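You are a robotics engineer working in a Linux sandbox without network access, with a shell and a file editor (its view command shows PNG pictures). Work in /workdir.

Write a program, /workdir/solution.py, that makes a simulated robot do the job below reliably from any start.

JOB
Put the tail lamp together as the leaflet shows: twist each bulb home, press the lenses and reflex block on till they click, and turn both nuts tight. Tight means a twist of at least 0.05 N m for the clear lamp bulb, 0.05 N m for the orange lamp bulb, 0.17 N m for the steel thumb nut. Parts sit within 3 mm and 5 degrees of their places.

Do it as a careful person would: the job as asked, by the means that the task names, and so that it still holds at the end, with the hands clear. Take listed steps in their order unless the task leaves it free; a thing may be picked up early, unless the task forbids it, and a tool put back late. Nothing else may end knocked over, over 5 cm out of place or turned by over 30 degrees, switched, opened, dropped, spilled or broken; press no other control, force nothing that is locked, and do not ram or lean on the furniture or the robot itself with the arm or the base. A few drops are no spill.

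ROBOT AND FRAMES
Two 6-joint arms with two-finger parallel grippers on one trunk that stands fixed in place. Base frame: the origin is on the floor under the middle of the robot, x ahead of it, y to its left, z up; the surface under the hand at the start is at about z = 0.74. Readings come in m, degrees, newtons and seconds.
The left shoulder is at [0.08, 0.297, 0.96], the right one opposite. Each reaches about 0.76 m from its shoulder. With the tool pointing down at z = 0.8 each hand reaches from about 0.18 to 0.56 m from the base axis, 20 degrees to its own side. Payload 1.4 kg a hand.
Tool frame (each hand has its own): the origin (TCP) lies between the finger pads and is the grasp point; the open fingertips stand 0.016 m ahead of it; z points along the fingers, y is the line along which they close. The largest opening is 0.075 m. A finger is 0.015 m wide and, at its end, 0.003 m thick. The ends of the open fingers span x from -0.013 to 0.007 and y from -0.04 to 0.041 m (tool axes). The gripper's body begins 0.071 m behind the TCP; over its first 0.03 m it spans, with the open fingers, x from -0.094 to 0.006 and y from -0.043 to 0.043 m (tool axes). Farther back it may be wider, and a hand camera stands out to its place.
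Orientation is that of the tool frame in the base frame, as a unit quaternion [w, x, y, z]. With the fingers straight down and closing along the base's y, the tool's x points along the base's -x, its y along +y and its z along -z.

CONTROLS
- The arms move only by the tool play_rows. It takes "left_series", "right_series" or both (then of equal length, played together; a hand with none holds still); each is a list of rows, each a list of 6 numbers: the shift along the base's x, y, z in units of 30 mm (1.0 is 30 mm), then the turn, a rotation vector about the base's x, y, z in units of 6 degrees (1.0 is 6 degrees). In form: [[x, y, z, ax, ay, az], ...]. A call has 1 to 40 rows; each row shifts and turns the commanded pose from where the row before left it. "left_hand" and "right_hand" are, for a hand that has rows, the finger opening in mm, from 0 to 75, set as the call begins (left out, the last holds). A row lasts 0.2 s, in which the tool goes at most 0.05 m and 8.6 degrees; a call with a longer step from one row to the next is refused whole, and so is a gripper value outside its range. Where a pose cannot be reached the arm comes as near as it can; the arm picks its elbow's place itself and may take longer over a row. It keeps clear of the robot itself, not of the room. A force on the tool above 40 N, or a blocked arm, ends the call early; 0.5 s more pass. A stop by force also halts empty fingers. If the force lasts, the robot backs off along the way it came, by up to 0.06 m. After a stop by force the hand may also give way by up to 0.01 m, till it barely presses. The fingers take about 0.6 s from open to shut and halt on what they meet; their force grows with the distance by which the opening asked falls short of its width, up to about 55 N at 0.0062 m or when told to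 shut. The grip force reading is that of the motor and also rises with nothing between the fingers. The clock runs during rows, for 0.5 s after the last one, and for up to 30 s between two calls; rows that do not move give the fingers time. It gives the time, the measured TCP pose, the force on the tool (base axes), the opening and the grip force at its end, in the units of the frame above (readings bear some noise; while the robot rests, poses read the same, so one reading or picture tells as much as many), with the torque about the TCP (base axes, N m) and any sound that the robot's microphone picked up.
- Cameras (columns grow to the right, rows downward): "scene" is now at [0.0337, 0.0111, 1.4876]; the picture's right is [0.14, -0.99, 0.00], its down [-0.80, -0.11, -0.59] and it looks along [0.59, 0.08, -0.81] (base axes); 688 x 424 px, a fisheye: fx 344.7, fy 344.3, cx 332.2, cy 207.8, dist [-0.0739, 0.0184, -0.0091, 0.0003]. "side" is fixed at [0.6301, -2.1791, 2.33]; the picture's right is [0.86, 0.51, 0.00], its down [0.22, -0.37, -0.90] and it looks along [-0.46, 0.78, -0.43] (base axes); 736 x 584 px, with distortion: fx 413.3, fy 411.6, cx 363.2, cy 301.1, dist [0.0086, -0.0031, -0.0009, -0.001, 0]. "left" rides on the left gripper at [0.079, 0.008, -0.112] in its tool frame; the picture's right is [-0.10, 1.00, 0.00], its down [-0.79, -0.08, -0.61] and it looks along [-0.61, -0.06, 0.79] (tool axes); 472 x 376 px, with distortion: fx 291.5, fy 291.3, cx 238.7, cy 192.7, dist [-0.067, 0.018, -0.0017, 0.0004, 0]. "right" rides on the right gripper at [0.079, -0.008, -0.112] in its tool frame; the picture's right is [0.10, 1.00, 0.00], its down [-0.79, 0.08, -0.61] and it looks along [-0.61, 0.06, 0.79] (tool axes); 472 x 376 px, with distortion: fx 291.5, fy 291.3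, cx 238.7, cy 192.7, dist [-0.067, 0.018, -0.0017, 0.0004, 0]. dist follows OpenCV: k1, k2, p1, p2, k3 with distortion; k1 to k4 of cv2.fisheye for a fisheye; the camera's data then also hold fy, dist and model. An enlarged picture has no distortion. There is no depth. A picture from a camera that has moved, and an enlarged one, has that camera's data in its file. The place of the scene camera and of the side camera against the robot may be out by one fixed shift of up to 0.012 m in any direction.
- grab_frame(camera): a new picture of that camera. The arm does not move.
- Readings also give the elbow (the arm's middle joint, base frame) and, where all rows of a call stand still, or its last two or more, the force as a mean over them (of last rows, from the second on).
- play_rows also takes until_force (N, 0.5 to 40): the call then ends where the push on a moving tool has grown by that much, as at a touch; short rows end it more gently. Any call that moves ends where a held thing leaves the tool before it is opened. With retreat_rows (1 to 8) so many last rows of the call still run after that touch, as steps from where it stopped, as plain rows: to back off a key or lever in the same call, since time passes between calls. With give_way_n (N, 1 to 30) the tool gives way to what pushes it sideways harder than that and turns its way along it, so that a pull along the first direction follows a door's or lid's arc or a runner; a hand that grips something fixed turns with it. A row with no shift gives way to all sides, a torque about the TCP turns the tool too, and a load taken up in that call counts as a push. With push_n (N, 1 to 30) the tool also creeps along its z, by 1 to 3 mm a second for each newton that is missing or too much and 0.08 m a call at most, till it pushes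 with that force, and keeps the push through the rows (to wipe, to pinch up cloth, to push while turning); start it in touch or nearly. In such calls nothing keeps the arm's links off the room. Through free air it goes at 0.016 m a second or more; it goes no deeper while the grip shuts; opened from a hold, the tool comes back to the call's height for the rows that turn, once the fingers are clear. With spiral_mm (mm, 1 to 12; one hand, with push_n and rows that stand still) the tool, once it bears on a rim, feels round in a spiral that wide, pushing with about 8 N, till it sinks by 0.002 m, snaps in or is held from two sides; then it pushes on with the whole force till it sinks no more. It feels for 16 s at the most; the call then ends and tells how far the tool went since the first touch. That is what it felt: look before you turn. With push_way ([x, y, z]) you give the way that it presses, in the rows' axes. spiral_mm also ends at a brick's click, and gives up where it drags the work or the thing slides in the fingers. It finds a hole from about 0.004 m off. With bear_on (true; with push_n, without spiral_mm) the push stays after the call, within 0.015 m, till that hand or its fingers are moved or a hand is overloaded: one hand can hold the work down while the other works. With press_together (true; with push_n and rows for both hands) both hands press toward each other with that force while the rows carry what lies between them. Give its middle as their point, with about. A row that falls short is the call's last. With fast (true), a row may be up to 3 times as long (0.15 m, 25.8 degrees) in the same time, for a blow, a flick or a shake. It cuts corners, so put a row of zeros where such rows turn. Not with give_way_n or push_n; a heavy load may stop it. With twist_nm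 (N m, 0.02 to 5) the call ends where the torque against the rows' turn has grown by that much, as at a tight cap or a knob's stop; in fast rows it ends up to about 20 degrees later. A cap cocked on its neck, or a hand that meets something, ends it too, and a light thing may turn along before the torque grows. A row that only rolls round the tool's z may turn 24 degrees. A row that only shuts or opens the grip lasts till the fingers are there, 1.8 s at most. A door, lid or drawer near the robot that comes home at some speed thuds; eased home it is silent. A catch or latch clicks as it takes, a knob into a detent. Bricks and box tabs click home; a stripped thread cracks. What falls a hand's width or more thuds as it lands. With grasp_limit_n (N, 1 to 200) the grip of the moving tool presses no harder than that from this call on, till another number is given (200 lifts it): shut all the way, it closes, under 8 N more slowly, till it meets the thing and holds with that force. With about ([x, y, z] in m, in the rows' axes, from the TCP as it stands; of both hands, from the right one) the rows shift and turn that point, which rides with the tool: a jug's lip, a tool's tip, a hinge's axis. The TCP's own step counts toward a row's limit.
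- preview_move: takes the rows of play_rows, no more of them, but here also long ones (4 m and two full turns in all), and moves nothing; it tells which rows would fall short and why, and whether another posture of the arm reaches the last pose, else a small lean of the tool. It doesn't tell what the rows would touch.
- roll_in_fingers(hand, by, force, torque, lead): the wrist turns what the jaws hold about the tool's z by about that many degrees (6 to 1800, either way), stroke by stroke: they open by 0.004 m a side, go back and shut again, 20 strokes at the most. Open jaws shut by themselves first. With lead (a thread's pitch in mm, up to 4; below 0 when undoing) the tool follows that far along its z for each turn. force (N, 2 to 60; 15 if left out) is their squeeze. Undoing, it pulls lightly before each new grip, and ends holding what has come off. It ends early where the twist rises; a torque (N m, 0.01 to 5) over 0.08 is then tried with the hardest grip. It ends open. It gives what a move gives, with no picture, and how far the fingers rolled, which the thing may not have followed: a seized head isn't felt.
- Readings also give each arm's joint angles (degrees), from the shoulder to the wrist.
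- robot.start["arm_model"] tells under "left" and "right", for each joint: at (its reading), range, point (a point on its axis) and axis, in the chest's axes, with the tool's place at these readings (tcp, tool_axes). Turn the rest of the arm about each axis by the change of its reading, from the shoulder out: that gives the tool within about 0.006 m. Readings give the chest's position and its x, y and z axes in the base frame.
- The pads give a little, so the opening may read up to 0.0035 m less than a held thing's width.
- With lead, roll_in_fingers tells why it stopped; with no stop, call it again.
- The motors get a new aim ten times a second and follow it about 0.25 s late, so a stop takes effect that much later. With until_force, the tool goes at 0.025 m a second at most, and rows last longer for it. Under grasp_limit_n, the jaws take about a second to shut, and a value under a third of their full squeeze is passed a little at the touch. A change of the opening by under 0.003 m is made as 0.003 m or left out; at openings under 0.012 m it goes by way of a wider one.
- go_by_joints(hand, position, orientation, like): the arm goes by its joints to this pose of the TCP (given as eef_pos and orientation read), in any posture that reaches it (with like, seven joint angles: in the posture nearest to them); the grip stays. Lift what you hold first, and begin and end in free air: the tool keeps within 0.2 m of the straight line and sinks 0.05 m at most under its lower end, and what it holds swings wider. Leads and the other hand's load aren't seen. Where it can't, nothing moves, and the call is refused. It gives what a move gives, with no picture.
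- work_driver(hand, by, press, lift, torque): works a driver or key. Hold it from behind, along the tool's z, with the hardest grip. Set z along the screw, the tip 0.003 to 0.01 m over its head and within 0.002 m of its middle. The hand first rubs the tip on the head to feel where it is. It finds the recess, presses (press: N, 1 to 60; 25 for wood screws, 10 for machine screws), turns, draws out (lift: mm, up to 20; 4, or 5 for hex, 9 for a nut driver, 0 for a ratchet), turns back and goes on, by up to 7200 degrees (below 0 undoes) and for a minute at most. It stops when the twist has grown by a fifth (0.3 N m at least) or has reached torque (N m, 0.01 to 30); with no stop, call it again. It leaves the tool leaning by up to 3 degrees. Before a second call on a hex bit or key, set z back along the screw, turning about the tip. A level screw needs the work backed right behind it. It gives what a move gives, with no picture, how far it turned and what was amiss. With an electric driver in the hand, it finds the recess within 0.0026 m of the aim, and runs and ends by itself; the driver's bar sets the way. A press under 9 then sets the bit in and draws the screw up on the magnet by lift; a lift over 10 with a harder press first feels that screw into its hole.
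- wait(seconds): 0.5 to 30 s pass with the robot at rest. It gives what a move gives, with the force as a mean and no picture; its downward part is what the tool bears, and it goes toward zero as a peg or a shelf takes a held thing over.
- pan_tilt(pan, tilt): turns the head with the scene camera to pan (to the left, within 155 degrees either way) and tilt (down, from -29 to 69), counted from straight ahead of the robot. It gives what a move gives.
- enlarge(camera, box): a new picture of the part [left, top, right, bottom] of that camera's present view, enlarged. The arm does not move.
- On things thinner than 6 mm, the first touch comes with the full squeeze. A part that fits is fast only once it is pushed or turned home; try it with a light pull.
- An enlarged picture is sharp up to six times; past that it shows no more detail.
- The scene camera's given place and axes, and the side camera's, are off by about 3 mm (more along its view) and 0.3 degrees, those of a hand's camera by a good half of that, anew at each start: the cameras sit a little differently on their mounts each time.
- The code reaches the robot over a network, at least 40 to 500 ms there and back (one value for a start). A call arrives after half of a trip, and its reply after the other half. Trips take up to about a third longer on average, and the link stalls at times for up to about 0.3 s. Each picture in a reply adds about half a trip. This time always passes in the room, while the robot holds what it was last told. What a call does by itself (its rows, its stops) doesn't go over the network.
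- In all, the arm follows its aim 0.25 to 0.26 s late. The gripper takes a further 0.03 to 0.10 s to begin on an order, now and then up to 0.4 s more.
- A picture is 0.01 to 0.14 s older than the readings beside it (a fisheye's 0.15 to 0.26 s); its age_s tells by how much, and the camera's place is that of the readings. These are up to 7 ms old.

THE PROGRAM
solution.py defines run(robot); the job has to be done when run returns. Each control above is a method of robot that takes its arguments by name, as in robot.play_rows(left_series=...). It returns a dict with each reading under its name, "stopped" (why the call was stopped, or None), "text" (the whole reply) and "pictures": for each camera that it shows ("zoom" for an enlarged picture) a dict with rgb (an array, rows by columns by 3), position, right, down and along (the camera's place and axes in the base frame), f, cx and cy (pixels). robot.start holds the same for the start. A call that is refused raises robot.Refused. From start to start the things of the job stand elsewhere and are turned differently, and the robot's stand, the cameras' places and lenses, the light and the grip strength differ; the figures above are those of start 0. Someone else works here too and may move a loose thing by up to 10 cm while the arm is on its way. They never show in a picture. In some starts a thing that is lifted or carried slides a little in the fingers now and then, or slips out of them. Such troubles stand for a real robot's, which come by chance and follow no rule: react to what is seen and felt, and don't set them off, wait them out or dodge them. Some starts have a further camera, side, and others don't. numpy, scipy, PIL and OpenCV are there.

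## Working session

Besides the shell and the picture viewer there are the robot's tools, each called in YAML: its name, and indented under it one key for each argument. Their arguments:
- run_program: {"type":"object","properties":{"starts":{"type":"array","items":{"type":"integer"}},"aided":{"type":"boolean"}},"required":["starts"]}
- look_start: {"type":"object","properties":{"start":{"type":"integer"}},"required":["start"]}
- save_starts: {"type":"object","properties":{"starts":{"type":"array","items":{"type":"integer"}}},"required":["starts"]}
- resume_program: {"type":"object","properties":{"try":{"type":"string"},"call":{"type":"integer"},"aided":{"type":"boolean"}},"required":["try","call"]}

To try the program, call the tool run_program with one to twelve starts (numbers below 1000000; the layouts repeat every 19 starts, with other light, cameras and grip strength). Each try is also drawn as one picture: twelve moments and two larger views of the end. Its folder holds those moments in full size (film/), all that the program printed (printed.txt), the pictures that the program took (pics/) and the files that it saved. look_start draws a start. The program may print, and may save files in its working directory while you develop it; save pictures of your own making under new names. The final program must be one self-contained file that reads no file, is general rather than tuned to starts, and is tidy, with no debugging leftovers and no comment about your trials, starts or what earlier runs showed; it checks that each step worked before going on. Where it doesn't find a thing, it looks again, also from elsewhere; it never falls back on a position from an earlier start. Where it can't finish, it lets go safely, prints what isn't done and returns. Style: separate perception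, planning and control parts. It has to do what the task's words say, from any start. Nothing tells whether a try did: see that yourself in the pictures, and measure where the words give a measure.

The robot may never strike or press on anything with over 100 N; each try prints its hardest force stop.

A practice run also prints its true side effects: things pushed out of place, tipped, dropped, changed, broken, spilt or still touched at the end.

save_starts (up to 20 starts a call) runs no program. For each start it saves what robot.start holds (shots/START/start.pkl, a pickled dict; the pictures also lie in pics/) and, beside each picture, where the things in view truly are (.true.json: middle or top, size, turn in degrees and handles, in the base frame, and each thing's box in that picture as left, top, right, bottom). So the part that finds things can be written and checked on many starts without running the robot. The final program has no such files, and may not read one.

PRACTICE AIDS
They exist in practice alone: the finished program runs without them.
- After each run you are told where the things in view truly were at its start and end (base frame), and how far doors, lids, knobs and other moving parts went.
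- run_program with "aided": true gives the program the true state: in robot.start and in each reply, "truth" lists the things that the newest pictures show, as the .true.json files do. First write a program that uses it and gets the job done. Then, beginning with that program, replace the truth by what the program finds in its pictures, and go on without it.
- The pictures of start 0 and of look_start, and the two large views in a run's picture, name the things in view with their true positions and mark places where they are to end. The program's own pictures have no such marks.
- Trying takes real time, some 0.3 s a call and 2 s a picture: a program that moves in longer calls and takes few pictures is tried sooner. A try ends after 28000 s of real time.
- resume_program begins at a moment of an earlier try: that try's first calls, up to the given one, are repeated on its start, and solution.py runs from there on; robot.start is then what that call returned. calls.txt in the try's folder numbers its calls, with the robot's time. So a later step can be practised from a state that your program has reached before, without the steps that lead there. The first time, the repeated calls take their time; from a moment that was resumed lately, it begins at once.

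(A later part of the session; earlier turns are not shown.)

run_program:
  starts: [240,241,242,244,245,246,247,249,251,269,275,276]
  aided: true

```text
start 240: the program ran to its end; ended at 1953 s after 1308 calls; force stops 0; side effects: none; picture: runs/050_start240/film.png
truly, at the start (base frame, m): lamp back plate middle [0.55, -0.005, 0.758], turned -91.0 degrees; lamp reflector middle [0.381, 0.228, 0.751], turned 30.0 degrees; lamp reflector middle [0.371, 0.139, 0.751], turned 147.0 degrees; lamp reflector middle [0.474, 0.335, 0.751], turned -138.0 degrees; lamp reflector middle [0.7, 0.269, 0.751], turned 46.0 degrees; lamp rim middle [0.659, -0.01, 0.746], turned -88.0 degrees; clear lamp bulb middle [0.389, -0.179, 0.751], turned -168.0 degrees; orange lamp bulb middle [0.441, -0.068, 0.751], turned -67.0 degrees; clear lamp bulb middle [0.395, 0.309, 0.751], turned 127.0 degrees; clear lamp bulb middle [0.361, 0.398, 0.751], turned -163.0 degrees; red lens middle [0.573, -0.432, 0.769], turned -85.0 degrees; orange lens middle [0.418, -0.365, 0.769], turned -120.0 degrees; clear lens middle [0.623, -0.336, 0.769], turned -139.0 degrees; red lens middle [0.515, -0.279, 0.769], turned -93.0 degrees; red reflex block middle [0.528, -0.349, 0.753], turned -83.0 degrees; steel thumb nut middle [0.517, 0.222, 0.748], turned -53.0 degrees
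truly, at the end (base frame, m): lamp back plate middle [0.54, -0.002, 0.758], turned -92.0 degrees; lamp reflector middle [0.539, -0.018, 0.769], turned 6.0 degrees; lamp reflector middle [0.544, 0.11, 0.769], turned 156.0 degrees; lamp reflector middle [0.541, 0.046, 0.769], turned 179.0 degrees; lamp reflector middle [0.536, -0.082, 0.769], turned -4.0 degrees; lamp rim middle [0.54, -0.001, 0.758], turned -92.0 degrees; orange lamp bulb middle [0.542, 0.046, 0.782], turned -65.0 degrees; clear lamp bulb middle [0.544, 0.11, 0.782], turned 27.0 degrees; clear lamp bulb middle [0.539, -0.018, 0.782], turned 40.0 degrees; red lens middle [0.544, 0.11, 0.781], turned -92.0 degrees; orange lens middle [0.542, 0.046, 0.781], turned 178.0 degrees; clear lens middle [0.539, -0.018, 0.781], turned -92.0 degrees; red lens middle [0.537, -0.082, 0.781], turned -3.0 degrees; red reflex block middle [0.535, -0.129, 0.765], turned 87.0 degrees; steel thumb nut middle [0.533, -0.17, 0.772], turned -139.0 degrees; steel thumb nut middle [0.547, 0.166, 0.772], turned -89.0 degrees

start 241: the program ran to its end; ended at 2023 s after 1180 calls; force stops 0; side effects: none; picture: runs/050_start241/film.png
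truly, at the start (base frame, m): lamp back plate middle [0.475, -0.249, 0.758], turned -95.0 degrees; lamp reflector middle [0.332, -0.087, 0.751], turned 95.0 degrees; lamp reflector middle [0.502, 0.115, 0.751], turned 164.0 degrees; lamp reflector middle [0.657, 0.173, 0.751], turned 51.0 degrees; lamp reflector middle [0.545, 0.221, 0.751], turned -128.0 degrees; lamp rim middle [0.602, -0.264, 0.746], turned -86.0 degrees; clear lamp bulb middle [0.328, 0.051, 0.751], turned -164.0 degrees; orange lamp bulb middle [0.325, -0.247, 0.751], turned 114.0 degrees; clear lamp bulb middle [0.691, 0.058, 0.751], turned 117.0 degrees; clear lamp bulb middle [0.435, 0.01, 0.751], turned 119.0 degrees; red lens middle [0.565, -0.545, 0.769], turned 139.0 degrees; orange lens middle [0.342, -0.344, 0.769], turned 177.0 degrees; red lens middle [0.352, -0.506, 0.769], turned 40.0 degrees; red reflex block middle [0.456, -0.556, 0.753], turned -123.0 degrees; steel thumb nut middle [0.378, 0.117, 0.748], turned -75.0 degrees; steel thumb nut middle [0.571, 0.01, 0.748], turned -150.0 degrees
truly, at the end (base frame, m): lamp back plate middle [0.464, -0.243, 0.758], turned -97.0 degrees; lamp reflector middle [0.47, -0.195, 0.769], turned 126.0 degrees; lamp reflector middle [0.462, -0.259, 0.769], turned 23.0 degrees; lamp rim middle [0.465, -0.242, 0.758], turned -98.0 degrees; red lens middle [0.454, -0.322, 0.781], turned -98.0 degrees; orange lens middle [0.471, -0.195, 0.781], turned 173.0 degrees; clear lens middle [0.462, -0.259, 0.781], turned -8.0 degrees; red lens middle [0.479, -0.132, 0.781], turned 172.0 degrees; red reflex block middle [0.448, -0.369, 0.765], turned 82.0 degrees; steel thumb nut middle [0.443, -0.409, 0.772], turned -162.0 degrees; steel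 thumb nut middle [0.486, -0.076, 0.772], turned 132.0 degrees

start 242: the program ran to its end; ended at 1829 s after 1179 calls; force stops 0; side effects: none; picture: runs/050_start242/film.png
truly, at the start (base frame, m): lamp back plate middle [0.535, -0.1, 0.758], turned -90.0 degrees; lamp reflector middle [0.572, 0.282, 0.751], turned -117.0 degrees; lamp reflector middle [0.653, 0.154, 0.751], turned -167.0 degrees; lamp reflector middle [0.48, 0.165, 0.751], turned 12.0 degrees; lamp reflector middle [0.41, 0.326, 0.751], turned -94.0 degrees; lamp rim middle [0.646, -0.106, 0.746], turned -88.0 degrees; clear lamp bulb middle [0.472, 0.253, 0.751], turned 122.0 degrees; orange lamp bulb middle [0.58, -0.375, 0.751], turned -91.0 degrees; clear lamp bulb middle [0.407, -0.182, 0.751], turned -97.0 degrees; clear lamp bulb middle [0.472, -0.037, 0.751], turned -42.0 degrees; red lens middle [0.489, -0.433, 0.769], turned -174.0 degrees; orange lens middle [0.434, -0.314, 0.769], turned 52.0 degrees; clear lens middle [0.388, -0.412, 0.769], turned -140.0 degrees; red lens middle [0.458, -0.582, 0.769], turned -4.0 degrees; steel thumb nut middle [0.65, 0.254, 0.748], turned 130.0 degrees; steel thumb nut middle [0.411, 0.087, 0.748], turned 172.0 degrees
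truly, at the end (base frame, m): lamp back plate middle [0.532, -0.096, 0.758], turned -92.0 degrees; lamp reflector middle [0.531, -0.112, 0.769], turned -169.0 degrees; lamp reflector middle [0.529, -0.177, 0.769], turned 161.0 degrees; lamp reflector middle [0.536, 0.016, 0.769], turned 0.0 degrees; lamp reflector middle [0.534, -0.048, 0.769], turned -146.0 degrees; lamp rim middle [0.532, -0.096, 0.758], turned -92.0 degrees; clear lamp bulb middle [0.536, 0.016, 0.782], turned 73.0 degrees; clear lamp bulb middle [0.532, -0.112, 0.782], turned 32.0 degrees; red lens middle [0.529, -0.176, 0.781], turned -92.0 degrees; orange lens middle [0.534, -0.048, 0.781], turned 178.0 degrees; clear lens middle [0.532, -0.112, 0.781], turned -92.0 degrees; red lens middle [0.536, 0.016, 0.781], turned 88.0 degrees; red reflex block middle [0.528, -0.223, 0.765], turned -92.0 degrees; steel thumb nut middle [0.538, 0.072, 0.772], turned 30.0 degrees; steel thumb nut middle [0.526, -0.264, 0.772], turned 96.0 degrees

start 244: the program ran to its end; ended at 2159 s after 1350 calls; force stops 0; side effects: none; picture: runs/050_start244/film.png
truly, at the start (base frame, m): lamp back plate middle [0.591, -0.016, 0.758], turned -93.0 degrees; lamp reflector middle [0.478, 0.126, 0.751], turned 71.0 degrees; lamp reflector middle [0.42, 0.264, 0.751], turned -104.0 degrees; lamp reflector middle [0.504, 0.382, 0.751], turned -44.0 degrees; lamp reflector middle [0.541, 0.229, 0.751], turned 17.0 degrees; lamp rim middle [0.729, -0.002, 0.746], turned -80.0 degrees; clear lamp bulb middle [0.451, 0.039, 0.751], turned 133.0 degrees; orange lamp bulb middle [0.399, 0.143, 0.751], turned 155.0 degrees; clear lamp bulb middle [0.48, -0.056, 0.768], turned -80.0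 degrees; clear lamp bulb middle [0.413, -0.232, 0.751], turned 172.0 degrees; red lens middle [0.563, -0.44, 0.769], turned 148.0 degrees; orange lens middle [0.49, -0.129, 0.769], turned -104.0 degrees; clear lens middle [0.743, -0.308, 0.769], turned 95.0 degrees; red lens middle [0.511, -0.254, 0.769], turned -8.0 degrees; red reflex block middle [0.457, -0.422, 0.753], turned -39.0 degrees; steel thumb nut middle [0.628, 0.283, 0.748], turned -149.0 degrees
truly, at the end (base frame, m): lamp back plate middle [0.547, 0.013, 0.758], turned -96.0 degrees; lamp reflector middle [0.539, -0.067, 0.769], turned 36.0 degrees; lamp reflector middle [0.559, 0.124, 0.769], turned -121.0 degrees; lamp reflector middle [0.551, 0.061, 0.769], turned -100.0 degrees; lamp reflector middle [0.545, -0.003, 0.769], turned -19.0 degrees; lamp rim middle [0.547, 0.012, 0.758], turned -96.0 degrees; clear lamp bulb middle [0.545, -0.003, 0.782], turned 114.0 degrees; orange lamp bulb middle [0.552, 0.061, 0.782], turned 61.0 degrees; clear lamp bulb middle [0.538, -0.067, 0.782], turned -157.0 degrees; clear lamp bulb middle [0.559, 0.124, 0.782], turned 79.0 degrees; red lens middle [0.559, 0.124, 0.781], turned -96.0 degrees; orange lens middle [0.552, 0.061, 0.781], turned -96.0 degrees; clear lens middle [0.545, -0.003, 0.781], turned 174.0 degrees; red lens middle [0.538, -0.067, 0.781], turned 84.0 degrees; red reflex block middle [0.534, -0.113, 0.765], turned 84.0 degrees; steel thumb nut middle [0.529, -0.154, 0.772], turned 132.0 degrees

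start 245: the program ran to its end; ended at 1932 s after 1198 calls; force stops 0; side effects: none; picture: runs/050_start245/film.png
truly, at the start (base frame, m): lamp back plate middle [0.538, -0.031, 0.758], turned -92.0 degrees; lamp reflector middle [0.421, 0.346, 0.751], turned -172.0 degrees; lamp reflector middle [0.447, 0.233, 0.751], turned 65.0 degrees; lamp reflector middle [0.581, 0.364, 0.751], turned 15.0 degrees; lamp reflector middle [0.604, 0.213, 0.751], turned -96.0 degrees; lamp rim middle [0.656, -0.049, 0.746], turned -88.0 degrees; clear lamp bulb middle [0.427, -0.207, 0.751], turned -164.0 degrees; orange lamp bulb middle [0.498, -0.296, 0.751], turned -100.0 degrees; clear lamp bulb middle [0.366, 0.053, 0.751], turned 8.0 degrees; clear lamp bulb middle [0.437, 0.165, 0.751], turned 134.0 degrees; red lens middle [0.687, -0.4, 0.769], turned -60.0 degrees; orange lens middle [0.402, -0.313, 0.769], turned 131.0 degrees; clear lens middle [0.467, -0.458, 0.769], turned -83.0 degrees; red lens middle [0.59, -0.28, 0.769], turned -2.0 degrees; red reflex block middle [0.381, -0.119, 0.753], turned -166.0 degrees; steel thumb nut middle [0.378, 0.184, 0.748], turned 159.0 degrees
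truly, at the end (base frame, m): lamp back plate middle [0.53, -0.025, 0.758], turned -97.0 degrees; lamp reflector middle [0.536, 0.023, 0.769], turned 143.0 degrees; lamp reflector middle [0.543, 0.086, 0.769], turned 49.0 degrees; lamp reflector middle [0.528, -0.041, 0.769], turned -52.0 degrees; lamp rim middle [0.53, -0.026, 0.758], turned -97.0 degrees; clear lamp bulb middle [0.52, -0.104, 0.782], turned 50.0 degrees; red lens middle [0.544, 0.086, 0.781], turned -7.0 degrees; orange lens middle [0.536, 0.023, 0.781], turned 173.0 degrees; clear lens middle [0.528, -0.041, 0.781], turned -97.0 degrees; red lens middle [0.52, -0.104, 0.781], turned 83.0 degrees; red reflex block middle [0.515, -0.151, 0.765], turned -97.0 degrees; steel thumb nut middle [0.551, 0.142, 0.772], turned -119.0 degrees; steel thumb nut middle [0.51, -0.192, 0.772], turned -5.0 degrees

start 246: the program ran to its end; ended at 1832 s after 1108 calls; force stops 0; side effects: none; picture: runs/050_start246/film.png
truly, at the start (base frame, m): lamp back plate middle [0.464, -0.064, 0.758], turned -87.0 degrees; lamp reflector middle [0.33, 0.133, 0.751], turned -11.0 degrees; lamp reflector middle [0.334, 0.271, 0.751], turned 128.0 degrees; lamp reflector middle [0.486, 0.407, 0.751], turned 43.0 degrees; lamp rim middle [0.578, -0.037, 0.746], turned -93.0 degrees; clear lamp bulb middle [0.379, 0.184, 0.751], turned -123.0 degrees; orange lamp bulb middle [0.317, 0.064, 0.751], turned -175.0 degrees; clear lamp bulb middle [0.485, 0.216, 0.751], turned -106.0 degrees; clear lamp bulb middle [0.618, 0.262, 0.751], turned 50.0 degrees; red lens middle [0.582, -0.301, 0.769], turned -17.0 degrees; orange lens middle [0.402, -0.338, 0.769], turned 26.0 degrees; clear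 lens middle [0.513, -0.505, 0.769], turned -179.0 degrees; red lens middle [0.579, -0.407, 0.769], turned -64.0 degrees; red reflex block middle [0.358, -0.192, 0.753], turned 65.0 degrees; steel thumb nut middle [0.628, 0.191, 0.748], turned 153.0 degrees; steel thumb nut middle [0.539, 0.277, 0.748], turned -69.0 degrees
truly, at the end (base frame, m): lamp back plate middle [0.447, -0.055, 0.758], turned -91.0 degrees; lamp reflector middle [0.448, 0.056, 0.769], turned -12.0 degrees; lamp reflector middle [0.447, -0.008, 0.769], turned 97.0 degrees; lamp reflector middle [0.446, -0.071, 0.769], turned -27.0 degrees; lamp rim middle [0.447, -0.056, 0.758], turned -91.0 degrees; clear lamp bulb middle [0.446, -0.071, 0.782], turned 88.0 degrees; orange lamp bulb middle [0.447, -0.007, 0.782], turned 100.0 degrees; clear lamp bulb middle [0.445, -0.135, 0.782], turned 105.0 degrees; clear lamp bulb middle [0.448, 0.057, 0.782], turned 8.0 degrees; red lens middle [0.445, -0.135, 0.781], turned 89.0 degrees; orange lens middle [0.447, -0.007, 0.781], turned 89.0 degrees; clear lens middle [0.446, -0.071, 0.781], turned 179.0 degrees; red lens middle [0.448, 0.057, 0.781], turned -1.0 degrees; red reflex block middle [0.444, -0.182, 0.765], turned 89.0 degrees; steel thumb nut middle [0.444, -0.223, 0.772], turned 89.0 degrees; steel thumb nut middle [0.449, 0.113, 0.772], turned -139.0 degrees

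start 247: the program ran to its end; ended at 1749 s after 1195 calls; force stops 0; side effects: none; picture: runs/050_start247/film.png
truly, at the start (base frame, m): lamp back plate middle [0.54, 0.065, 0.758], turned -90.0 degrees; lamp reflector middle [0.374, 0.387, 0.751], turned -94.0 degrees; lamp reflector middle [0.382, 0.281, 0.751], turned 2.0 degrees; lamp reflector middle [0.58, 0.351, 0.751], turned 130.0 degrees; lamp reflector middle [0.343, 0.119, 0.751], turned -39.0 degrees; lamp rim middle [0.659, 0.056, 0.746], turned -82.0 degrees; clear lamp bulb middle [0.438, -0.174, 0.751], turned -147.0 degrees; orange lamp bulb middle [0.38, 0.033, 0.751], turned -90.0 degrees; clear lamp bulb middle [0.69, 0.289, 0.751], turned 56.0 degrees; clear lamp bulb middle [0.452, 0.425, 0.751], turned 146.0 degrees; red lens middle [0.418, -0.258, 0.769], turned 64.0 degrees; orange lens middle [0.538, -0.288, 0.769], turned 67.0 degrees; clear lens middle [0.522, -0.169, 0.769], turned 79.0 degrees; red lens middle [0.648, -0.198, 0.769], turned -168.0 degrees; red reflex block middle [0.389, -0.07, 0.753], turned -144.0 degrees; steel thumb nut middle [0.512, 0.292, 0.748], turned -28.0 degrees
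truly, at the end (base frame, m): lamp back plate middle [0.531, 0.074, 0.758], turned -94.0 degrees; lamp reflector middle [0.53, 0.058, 0.769], turned -147.0 degrees; lamp reflector middle [0.535, 0.122, 0.769], turned -32.0 degrees; lamp reflector middle [0.525, -0.006, 0.769], turned 66.0 degrees; lamp reflector middle [0.539, 0.186, 0.769], turned -24.0 degrees; lamp rim middle [0.531, 0.074, 0.758], turned -94.0 degrees; orange lamp bulb middle [0.535, 0.122, 0.782], turned 3.0 degrees; clear lamp bulb middle [0.525, -0.005, 0.782], turned 172.0 degrees; clear lamp bulb middle [0.53, 0.058, 0.782], turned 153.0 degrees; red lens middle [0.525, -0.005, 0.781], turned 176.0 degrees; orange lens middle [0.535, 0.122, 0.781], turned 86.0 degrees; clear lens middle [0.53, 0.058, 0.781], turned 85.0 degrees; red lens middle [0.54, 0.186, 0.781], turned 176.0 degrees; red reflex block middle [0.521, -0.052, 0.765], turned -94.0 degrees; steel thumb nut middle [0.544, 0.242, 0.772], turned -33.0 degrees; steel thumb nut middle [0.518, -0.093, 0.772], turned 65.0 degrees

start 249: the program ran to its end; ended at 2102 s after 1145 calls; force stops 0; side effects: none; picture: runs/050_start249/film.png
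truly, at the start (base frame, m): lamp back plate middle [0.545, -0.119, 0.758], turned -89.0 degrees; lamp reflector middle [0.657, 0.176, 0.751], turned 0.0 degrees; lamp reflector middle [0.389, 0.147, 0.751], turned 49.0 degrees; lamp reflector middle [0.58, 0.21, 0.751], turned 64.0 degrees; lamp reflector middle [0.44, 0.242, 0.751], turned 97.0 degrees; lamp rim middle [0.643, -0.134, 0.746], turned -90.0 degrees; clear lamp bulb middle [0.358, -0.284, 0.751], turned -131.0 degrees; orange lamp bulb middle [0.469, -0.085, 0.751], turned 128.0 degrees; clear lamp bulb middle [0.353, -0.066, 0.751], turned -142.0 degrees; clear lamp bulb middle [0.371, -0.15, 0.751], turned -65.0 degrees; red lens middle [0.504, -0.399, 0.769], turned -27.0 degrees; orange lens middle [0.445, -0.227, 0.769], turned -151.0 degrees; clear lens middle [0.41, -0.424, 0.769], turned 116.0 degrees; red lens middle [0.602, -0.416, 0.769], turned -174.0 degrees; red reflex block middle [0.438, -0.319, 0.753], turned 60.0 degrees; steel thumb nut middle [0.572, 0.322, 0.748], turned -30.0 degrees
truly, at the end (base frame, m): lamp back plate middle [0.534, -0.113, 0.758], turned -91.0 degrees; lamp reflector middle [0.534, -0.13, 0.769], turned -50.0 degrees; lamp reflector middle [0.533, -0.193, 0.769], turned 8.0 degrees; lamp reflector middle [0.535, -0.066, 0.769], turned 23.0 degrees; lamp reflector middle [0.536, -0.001, 0.769], turned 74.0 degrees; lamp rim middle [0.535, -0.112, 0.758], turned -91.0 degrees; orange lamp bulb middle [0.535, -0.065, 0.782], turned 56.0 degrees; clear lamp bulb middle [0.536, -0.001, 0.782], turned 125.0 degrees; clear lamp bulb middle [0.533, -0.193, 0.782], turned -175.0 degrees; red lens middle [0.533, -0.193, 0.781], turned 89.0 degrees; orange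 lens middle [0.535, -0.065, 0.781], turned -91.0 degrees; clear lens middle [0.534, -0.129, 0.781], turned 179.0 degrees; red lens middle [0.536, -0.001, 0.781], turned -91.0 degrees; red reflex block middle [0.532, -0.24, 0.765], turned 89.0 degrees; steel thumb nut middle [0.531, -0.281, 0.772], turned 91.0 degrees

start 251: the program ran to its end; ended at 1829 s after 1182 calls; force stops 0; side effects: none; picture: runs/050_start251/film.png
truly, at the start (base frame, m): lamp back plate middle [0.536, 0.027, 0.758], turned -93.0 degrees; lamp reflector middle [0.389, 0.268, 0.751], turned 94.0 degrees; lamp reflector middle [0.538, 0.359, 0.751], turned -110.0 degrees; lamp reflector middle [0.407, 0.446, 0.751], turned 51.0 degrees; lamp reflector middle [0.631, 0.369, 0.751], turned -127.0 degrees; lamp rim middle [0.656, 0.047, 0.746], turned -93.0 degrees; clear lamp bulb middle [0.443, -0.043, 0.751], turned 88.0 degrees; orange lamp bulb middle [0.48, 0.077, 0.751], turned -12.0 degrees; clear lamp bulb middle [0.358, -0.163, 0.751], turned -137.0 degrees; clear lamp bulb middle [0.584, 0.27, 0.751], turned -86.0 degrees; red lens middle [0.522, -0.318, 0.769], turned 42.0 degrees; orange lens middle [0.447, -0.216, 0.769], turned 152.0 degrees; clear lens middle [0.417, -0.305, 0.769], turned -9.0 degrees; red lens middle [0.667, -0.356, 0.769], turned 104.0 degrees; red reflex block middle [0.556, -0.214, 0.753], turned 139.0 degrees; steel thumb nut middle [0.472, 0.459, 0.748], turned 40.0 degrees
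truly, at the end (base frame, m): lamp back plate middle [0.531, 0.032, 0.758], turned -97.0 degrees; lamp reflector middle [0.543, 0.143, 0.769], turned 79.0 degrees; lamp reflector middle [0.528, 0.016, 0.769], turned -167.0 degrees; lamp reflector middle [0.536, 0.079, 0.769], turned -5.0 degrees; lamp reflector middle [0.522, -0.048, 0.769], turned 179.0 degrees; lamp rim middle [0.531, 0.032, 0.758], turned -96.0 degrees; clear lamp bulb middle [0.522, -0.047, 0.782], turned -149.0 degrees; orange lamp bulb middle [0.536, 0.08, 0.782], turned 112.0 degrees; clear lamp bulb middle [0.529, 0.016, 0.782], turned 120.0 degrees; red lens middle [0.522, -0.047, 0.781], turned 83.0 degrees; orange lens middle [0.536, 0.08, 0.781], turned -97.0 degrees; clear lens middle [0.529, 0.016, 0.781], turned -7.0 degrees; red lens middle [0.544, 0.143, 0.781], turned 173.0 degrees; red reflex block middle [0.517, -0.094, 0.765], turned -97.0 degrees; steel thumb nut middle [0.512, -0.135, 0.772], turned -39.0 degrees; steel thumb nut middle [0.55, 0.199, 0.772], turned 167.0 degrees

start 269: the program ran to its end; ended at 2329 s after 1369 calls; force stops 0; side effects: none; picture: runs/050_start269/film.png
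truly, at the start (base frame, m): lamp back plate middle [0.589, -0.036, 0.758], turned -91.0 degrees; lamp reflector middle [0.498, 0.299, 0.751], turned 47.0 degrees; lamp reflector middle [0.497, 0.165, 0.751], turned -77.0 degrees; lamp reflector middle [0.43, 0.055, 0.751], turned -60.0 degrees; lamp rim middle [0.705, -0.023, 0.746], turned -88.0 degrees; clear lamp bulb middle [0.428, -0.274, 0.751], turned 161.0 degrees; orange lamp bulb middle [0.732, -0.259, 0.751], turned 72.0 degrees; clear lamp bulb middle [0.395, -0.132, 0.751], turned -164.0 degrees; clear lamp bulb middle [0.401, -0.05, 0.751], turned 157.0 degrees; red lens middle [0.549, -0.42, 0.769], turned -120.0 degrees; orange lens middle [0.546, -0.321, 0.769], turned -172.0 degrees; clear lens middle [0.431, -0.498, 0.769], turned 44.0 degrees; red lens middle [0.685, -0.35, 0.769], turned -59.0 degrees; red reflex block middle [0.487, -0.158, 0.753], turned -147.0 degrees; steel thumb nut middle [0.568, 0.366, 0.748], turned 123.0 degrees; steel thumb nut middle [0.63, 0.229, 0.748], turned 19.0 degrees
truly, at the end (base frame, m): lamp back plate middle [0.564, -0.039, 0.758], turned -95.0 degrees; lamp reflector middle [0.573, 0.072, 0.769], turned 24.0 degrees; lamp reflector middle [0.568, 0.009, 0.769], turned -113.0 degrees; lamp reflector middle [0.562, -0.055, 0.769], turned -148.0 degrees; lamp reflector middle [0.558, -0.119, 0.769], turned -58.0 degrees; lamp rim middle [0.564, -0.039, 0.758], turned -95.0 degrees; clear lamp bulb middle [0.573, 0.073, 0.782], turned 12.0 degrees; clear lamp bulb middle [0.557, -0.119, 0.782], turned -166.0 degrees; red lens middle [0.557, -0.119, 0.781], turned -95.0 degrees; orange lens middle [0.568, 0.009, 0.781], turned 175.0 degrees; clear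 lens middle [0.562, -0.055, 0.781], turned 85.0 degrees; red lens middle [0.573, 0.073, 0.781], turned -95.0 degrees; red reflex block middle [0.553, -0.165, 0.765], turned -95.0 degrees; steel thumb nut middle [0.578, 0.129, 0.772], turned 4.0 degrees; steel thumb nut middle [0.55, -0.206, 0.772], turned -84.0 degrees
Mishap: the plate slipped out of the fingers.

start 275: the program ran to its end; ended at 1994 s after 1318 calls; force stops 0; side effects: none; picture: runs/050_start275/film.png
truly, at the start (base frame, m): lamp back plate middle [0.597, -0.007, 0.758], turned -87.0 degrees; lamp reflector middle [0.514, 0.426, 0.751], turned -18.0 degrees; lamp reflector middle [0.723, 0.332, 0.751], turned -135.0 degrees; lamp reflector middle [0.626, 0.425, 0.751], turned 154.0 degrees; lamp reflector middle [0.567, 0.311, 0.751], turned 59.0 degrees; lamp rim middle [0.7, 0.0, 0.746], turned -90.0 degrees; clear lamp bulb middle [0.428, 0.066, 0.751], turned -160.0 degrees; orange lamp bulb middle [0.459, -0.046, 0.751], turned -122.0 degrees; clear lamp bulb middle [0.44, 0.187, 0.751], turned -65.0 degrees; clear lamp bulb middle [0.444, 0.354, 0.751], turned -34.0 degrees; red lens middle [0.52, -0.311, 0.769], turned 68.0 degrees; orange lens middle [0.488, -0.217, 0.769], turned 122.0 degrees; clear lens middle [0.462, -0.4, 0.769], turned 107.0 degrees; red lens middle [0.638, -0.252, 0.769], turned 38.0 degrees; red reflex block middle [0.489, -0.108, 0.753], turned -52.0 degrees; steel thumb nut middle [0.492, 0.192, 0.748], turned -74.0 degrees
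truly, at the end (base frame, m): lamp back plate middle [0.544, -0.014, 0.758], turned -93.0 degrees; lamp reflector middle [0.55, 0.098, 0.769], turned -61.0 degrees; lamp reflector middle [0.54, -0.094, 0.769], turned 162.0 degrees; lamp reflector middle [0.543, -0.03, 0.769], turned 82.0 degrees; lamp reflector middle [0.547, 0.034, 0.769], turned 25.0 degrees; lamp rim middle [0.544, -0.014, 0.758], turned -93.0 degrees; clear lamp bulb middle [0.54, -0.094, 0.782], turned -155.0 degrees; orange lamp bulb middle [0.547, 0.034, 0.782], turned -38.0 degrees; clear lamp bulb middle [0.551, 0.098, 0.782], turned 5.0 degrees; clear lamp bulb middle [0.543, -0.03, 0.782], turned 79.0 degrees; red lens middle [0.54, -0.094, 0.781], turned 177.0 degrees; orange lens middle [0.547, 0.034, 0.781], turned 177.0 degrees; clear lens middle [0.543, -0.03, 0.781], turned 87.0 degrees; red lens middle [0.551, 0.098, 0.781], turned -93.0 degrees; red reflex block middle [0.537, -0.141, 0.765], turned 86.0 degrees; steel thumb nut middle [0.535, -0.182, 0.772], turned -146.0 degrees

start 276: the program ran to its end; ended at 2312 s after 1626 calls; force stops 0; side effects: none; picture: runs/050_start276/film.png
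truly, at the start (base frame, m): lamp back plate middle [0.58, -0.018, 0.758], turned -46.0 degrees; lamp reflector middle [0.351, 0.163, 0.751], turned 50.0 degrees; lamp reflector middle [0.186, 0.153, 0.751], turned 134.0 degrees; lamp reflector middle [0.295, 0.253, 0.751], turned -20.0 degrees; lamp reflector middle [0.351, -0.039, 0.751], turned 31.0 degrees; lamp rim middle [0.618, 0.085, 0.746], turned -45.0 degrees; clear lamp bulb middle [0.562, -0.29, 0.75], turned -75.0 degrees; orange lamp bulb middle [0.291, 0.086, 0.751], turned -146.0 degrees; clear lamp bulb middle [0.413, -0.074, 0.751], turned 127.0 degrees; clear lamp bulb middle [0.305, 0.018, 0.751], turned 163.0 degrees; red lens middle [0.791, -0.149, 0.769], turned 13.0 degrees; orange lens middle [0.631, -0.239, 0.769], turned 152.0 degrees; clear lens middle [0.538, -0.184, 0.769], turned 152.0 degrees; red lens middle [0.743, -0.278, 0.769], turned -120.0 degrees; red reflex block middle [0.72, -0.383, 0.753], turned 46.0 degrees; steel thumb nut middle [0.433, 0.263, 0.748], turned -34.0 degrees
truly, at the end (base frame, m): lamp back plate middle [0.415, 0.135, 0.758], turned -56.0 degrees; lamp reflector middle [0.351, 0.228, 0.769], turned 53.0 degrees; lamp reflector middle [0.388, 0.175, 0.769], turned -36.0 degrees; lamp reflector middle [0.423, 0.122, 0.769], turned 44.0 degrees; lamp rim middle [0.415, 0.135, 0.758], turned -56.0 degrees; clear lamp bulb middle [0.352, 0.228, 0.782], turned 3.0 degrees; orange lamp bulb middle [0.388, 0.175, 0.782], turned 150.0 degrees; clear lamp bulb middle [0.46, 0.069, 0.782], turned -136.0 degrees; clear lamp bulb middle [0.424, 0.122, 0.782], turned 163.0 degrees; red lens middle [0.46, 0.069, 0.781], turned 34.0 degrees; orange lens middle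 [0.388, 0.175, 0.781], turned -146.0 degrees; clear lens middle [0.424, 0.122, 0.781], turned -146.0 degrees; red lens middle [0.352, 0.228, 0.781], turned -56.0 degrees; red reflex block middle [0.486, 0.03, 0.765], turned 124.0 degrees; steel thumb nut middle [0.321, 0.274, 0.772], turned 31.0 degrees; steel thumb nut middle [0.509, -0.004, 0.772], turned -54.0 degrees
Mishap: the fingers do not get to the lens.
Mishap: the rim slipped out of the fingers.
Mishap: the rim slipped out of the fingers.
```

```bash
cd /workdir && dev/brief 050
```

```text
== 050_start240 END 1308 t=1953 undone 0 real 2410 cpu 118
== 050_start241 340 drag F:bul |359 drag F:bul |378 drag F:bul END 1180 t=2023 undone 0 real 2354 cpu 151
== 050_start242 END 1179 t=1829 undone 0 real 2216 cpu 132
== 050_start244 785 drag F:rim |806 Rrim 50>50 m.s..s. END 1350 t=2159 undone 0 real 2439 cpu 133
== 050_start245 1040 drag F:nut END 1198 t=1932 undone 0 real 2281 cpu 130
== 050_start246 END 1108 t=1832 undone 0 real 2217 cpu 110
== 050_start247 END 1195 t=1749 undone 0 real 2119 cpu 104
== 050_start249 END 1145 t=2102 undone 0 real 2375 cpu 114
== 050_start251 END 1182 t=1829 undone 0 real 2210 cpu 121
== 050_start269 56 Rpla 35>35t(74 stopped in row 6 (right hand): the held) **74 the plate slipped out of the fingers** |779 Rrim 45>45 m.s..s. END 1369 t=2329 undone 0 real 2607 cpu 121
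== 050_start275 31 Rlen 5>5t F:len END 1318 t=1994 undone 0 real 2288 cpu 127
== 050_start276 669 Rlen 65>65t **683 the fingers do not get to the lens** F:len |842 Lrim 15>15t(854 stopped in row 4 (left hand): the held t) **854 the rim slipped out of the fingers** F:rim |896 Lrim -20>-20(908 stopped in row 6 (left hand): the held t) **908 the rim slipped out of the fingers** END 1626 t=2312 undone 0 real 2755 cpu 203
```

```bash
cd /workdir && ls && ls src dev old && wc -l src/*.py && cat dev/build.py && cp -r src old/src_050 && ls runs | tail -15
```

```text
data
dev
exp
old
pics
runs
shots
solution.py
src
start0
view
dev:
armfit.py
bias.py
brief
build.py
bundle.py
dbg.py
draw.py
drift.py
ds.py
ed.py
fingerfit.py
fit0.py
layouts.py
lg
lib.py
mont.py
montage0.py
off.py
plan_test.py
play.py
plot.py
pshapes.py
pt
reach.py
rect.py
replay.py
rp.py
sum.sh
survey_test.py
t.py
z_debug.py

old:
solution_035.py
src1
src_033
src_035
src_039
src_046
src_047

src:
a_geometry.py
b_shapes.py
c_parts.py
d_vision.py
e_survey.py
f_bench.py
g_plan.py
h_arm.py
i_eyes.py
j_skills.py
k_job.py
   157 src/a_geometry.py
   209 src/b_shapes.py
   161 src/c_parts.py
   216 src/d_vision.py
   244 src/e_survey.py
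   216 src/f_bench.py
   414 src/g_plan.py
   248 src/h_arm.py
   237 src/i_eyes.py
   280 src/j_skills.py
   177 src/k_job.py
  2559 total
import sys,glob
# usage: build.py [files...]: concatenates into solution.py
fs=sys.argv[1:] or sorted(glob.glob('/workdir/src/*.py'))
open('/workdir/solution.py','w').write('\n\n\n'.join(open(f).read().strip('\n') for f in fs)+'\n')
compile(open('/workdir/solution.py').read(),'s','exec')
049_start248
049_start250
049_start257
050_start240
050_start241
050_start242
050_start244
050_start245
050_start246
050_start247
050_start249
050_start251
050_start269
050_start275
050_start276
```

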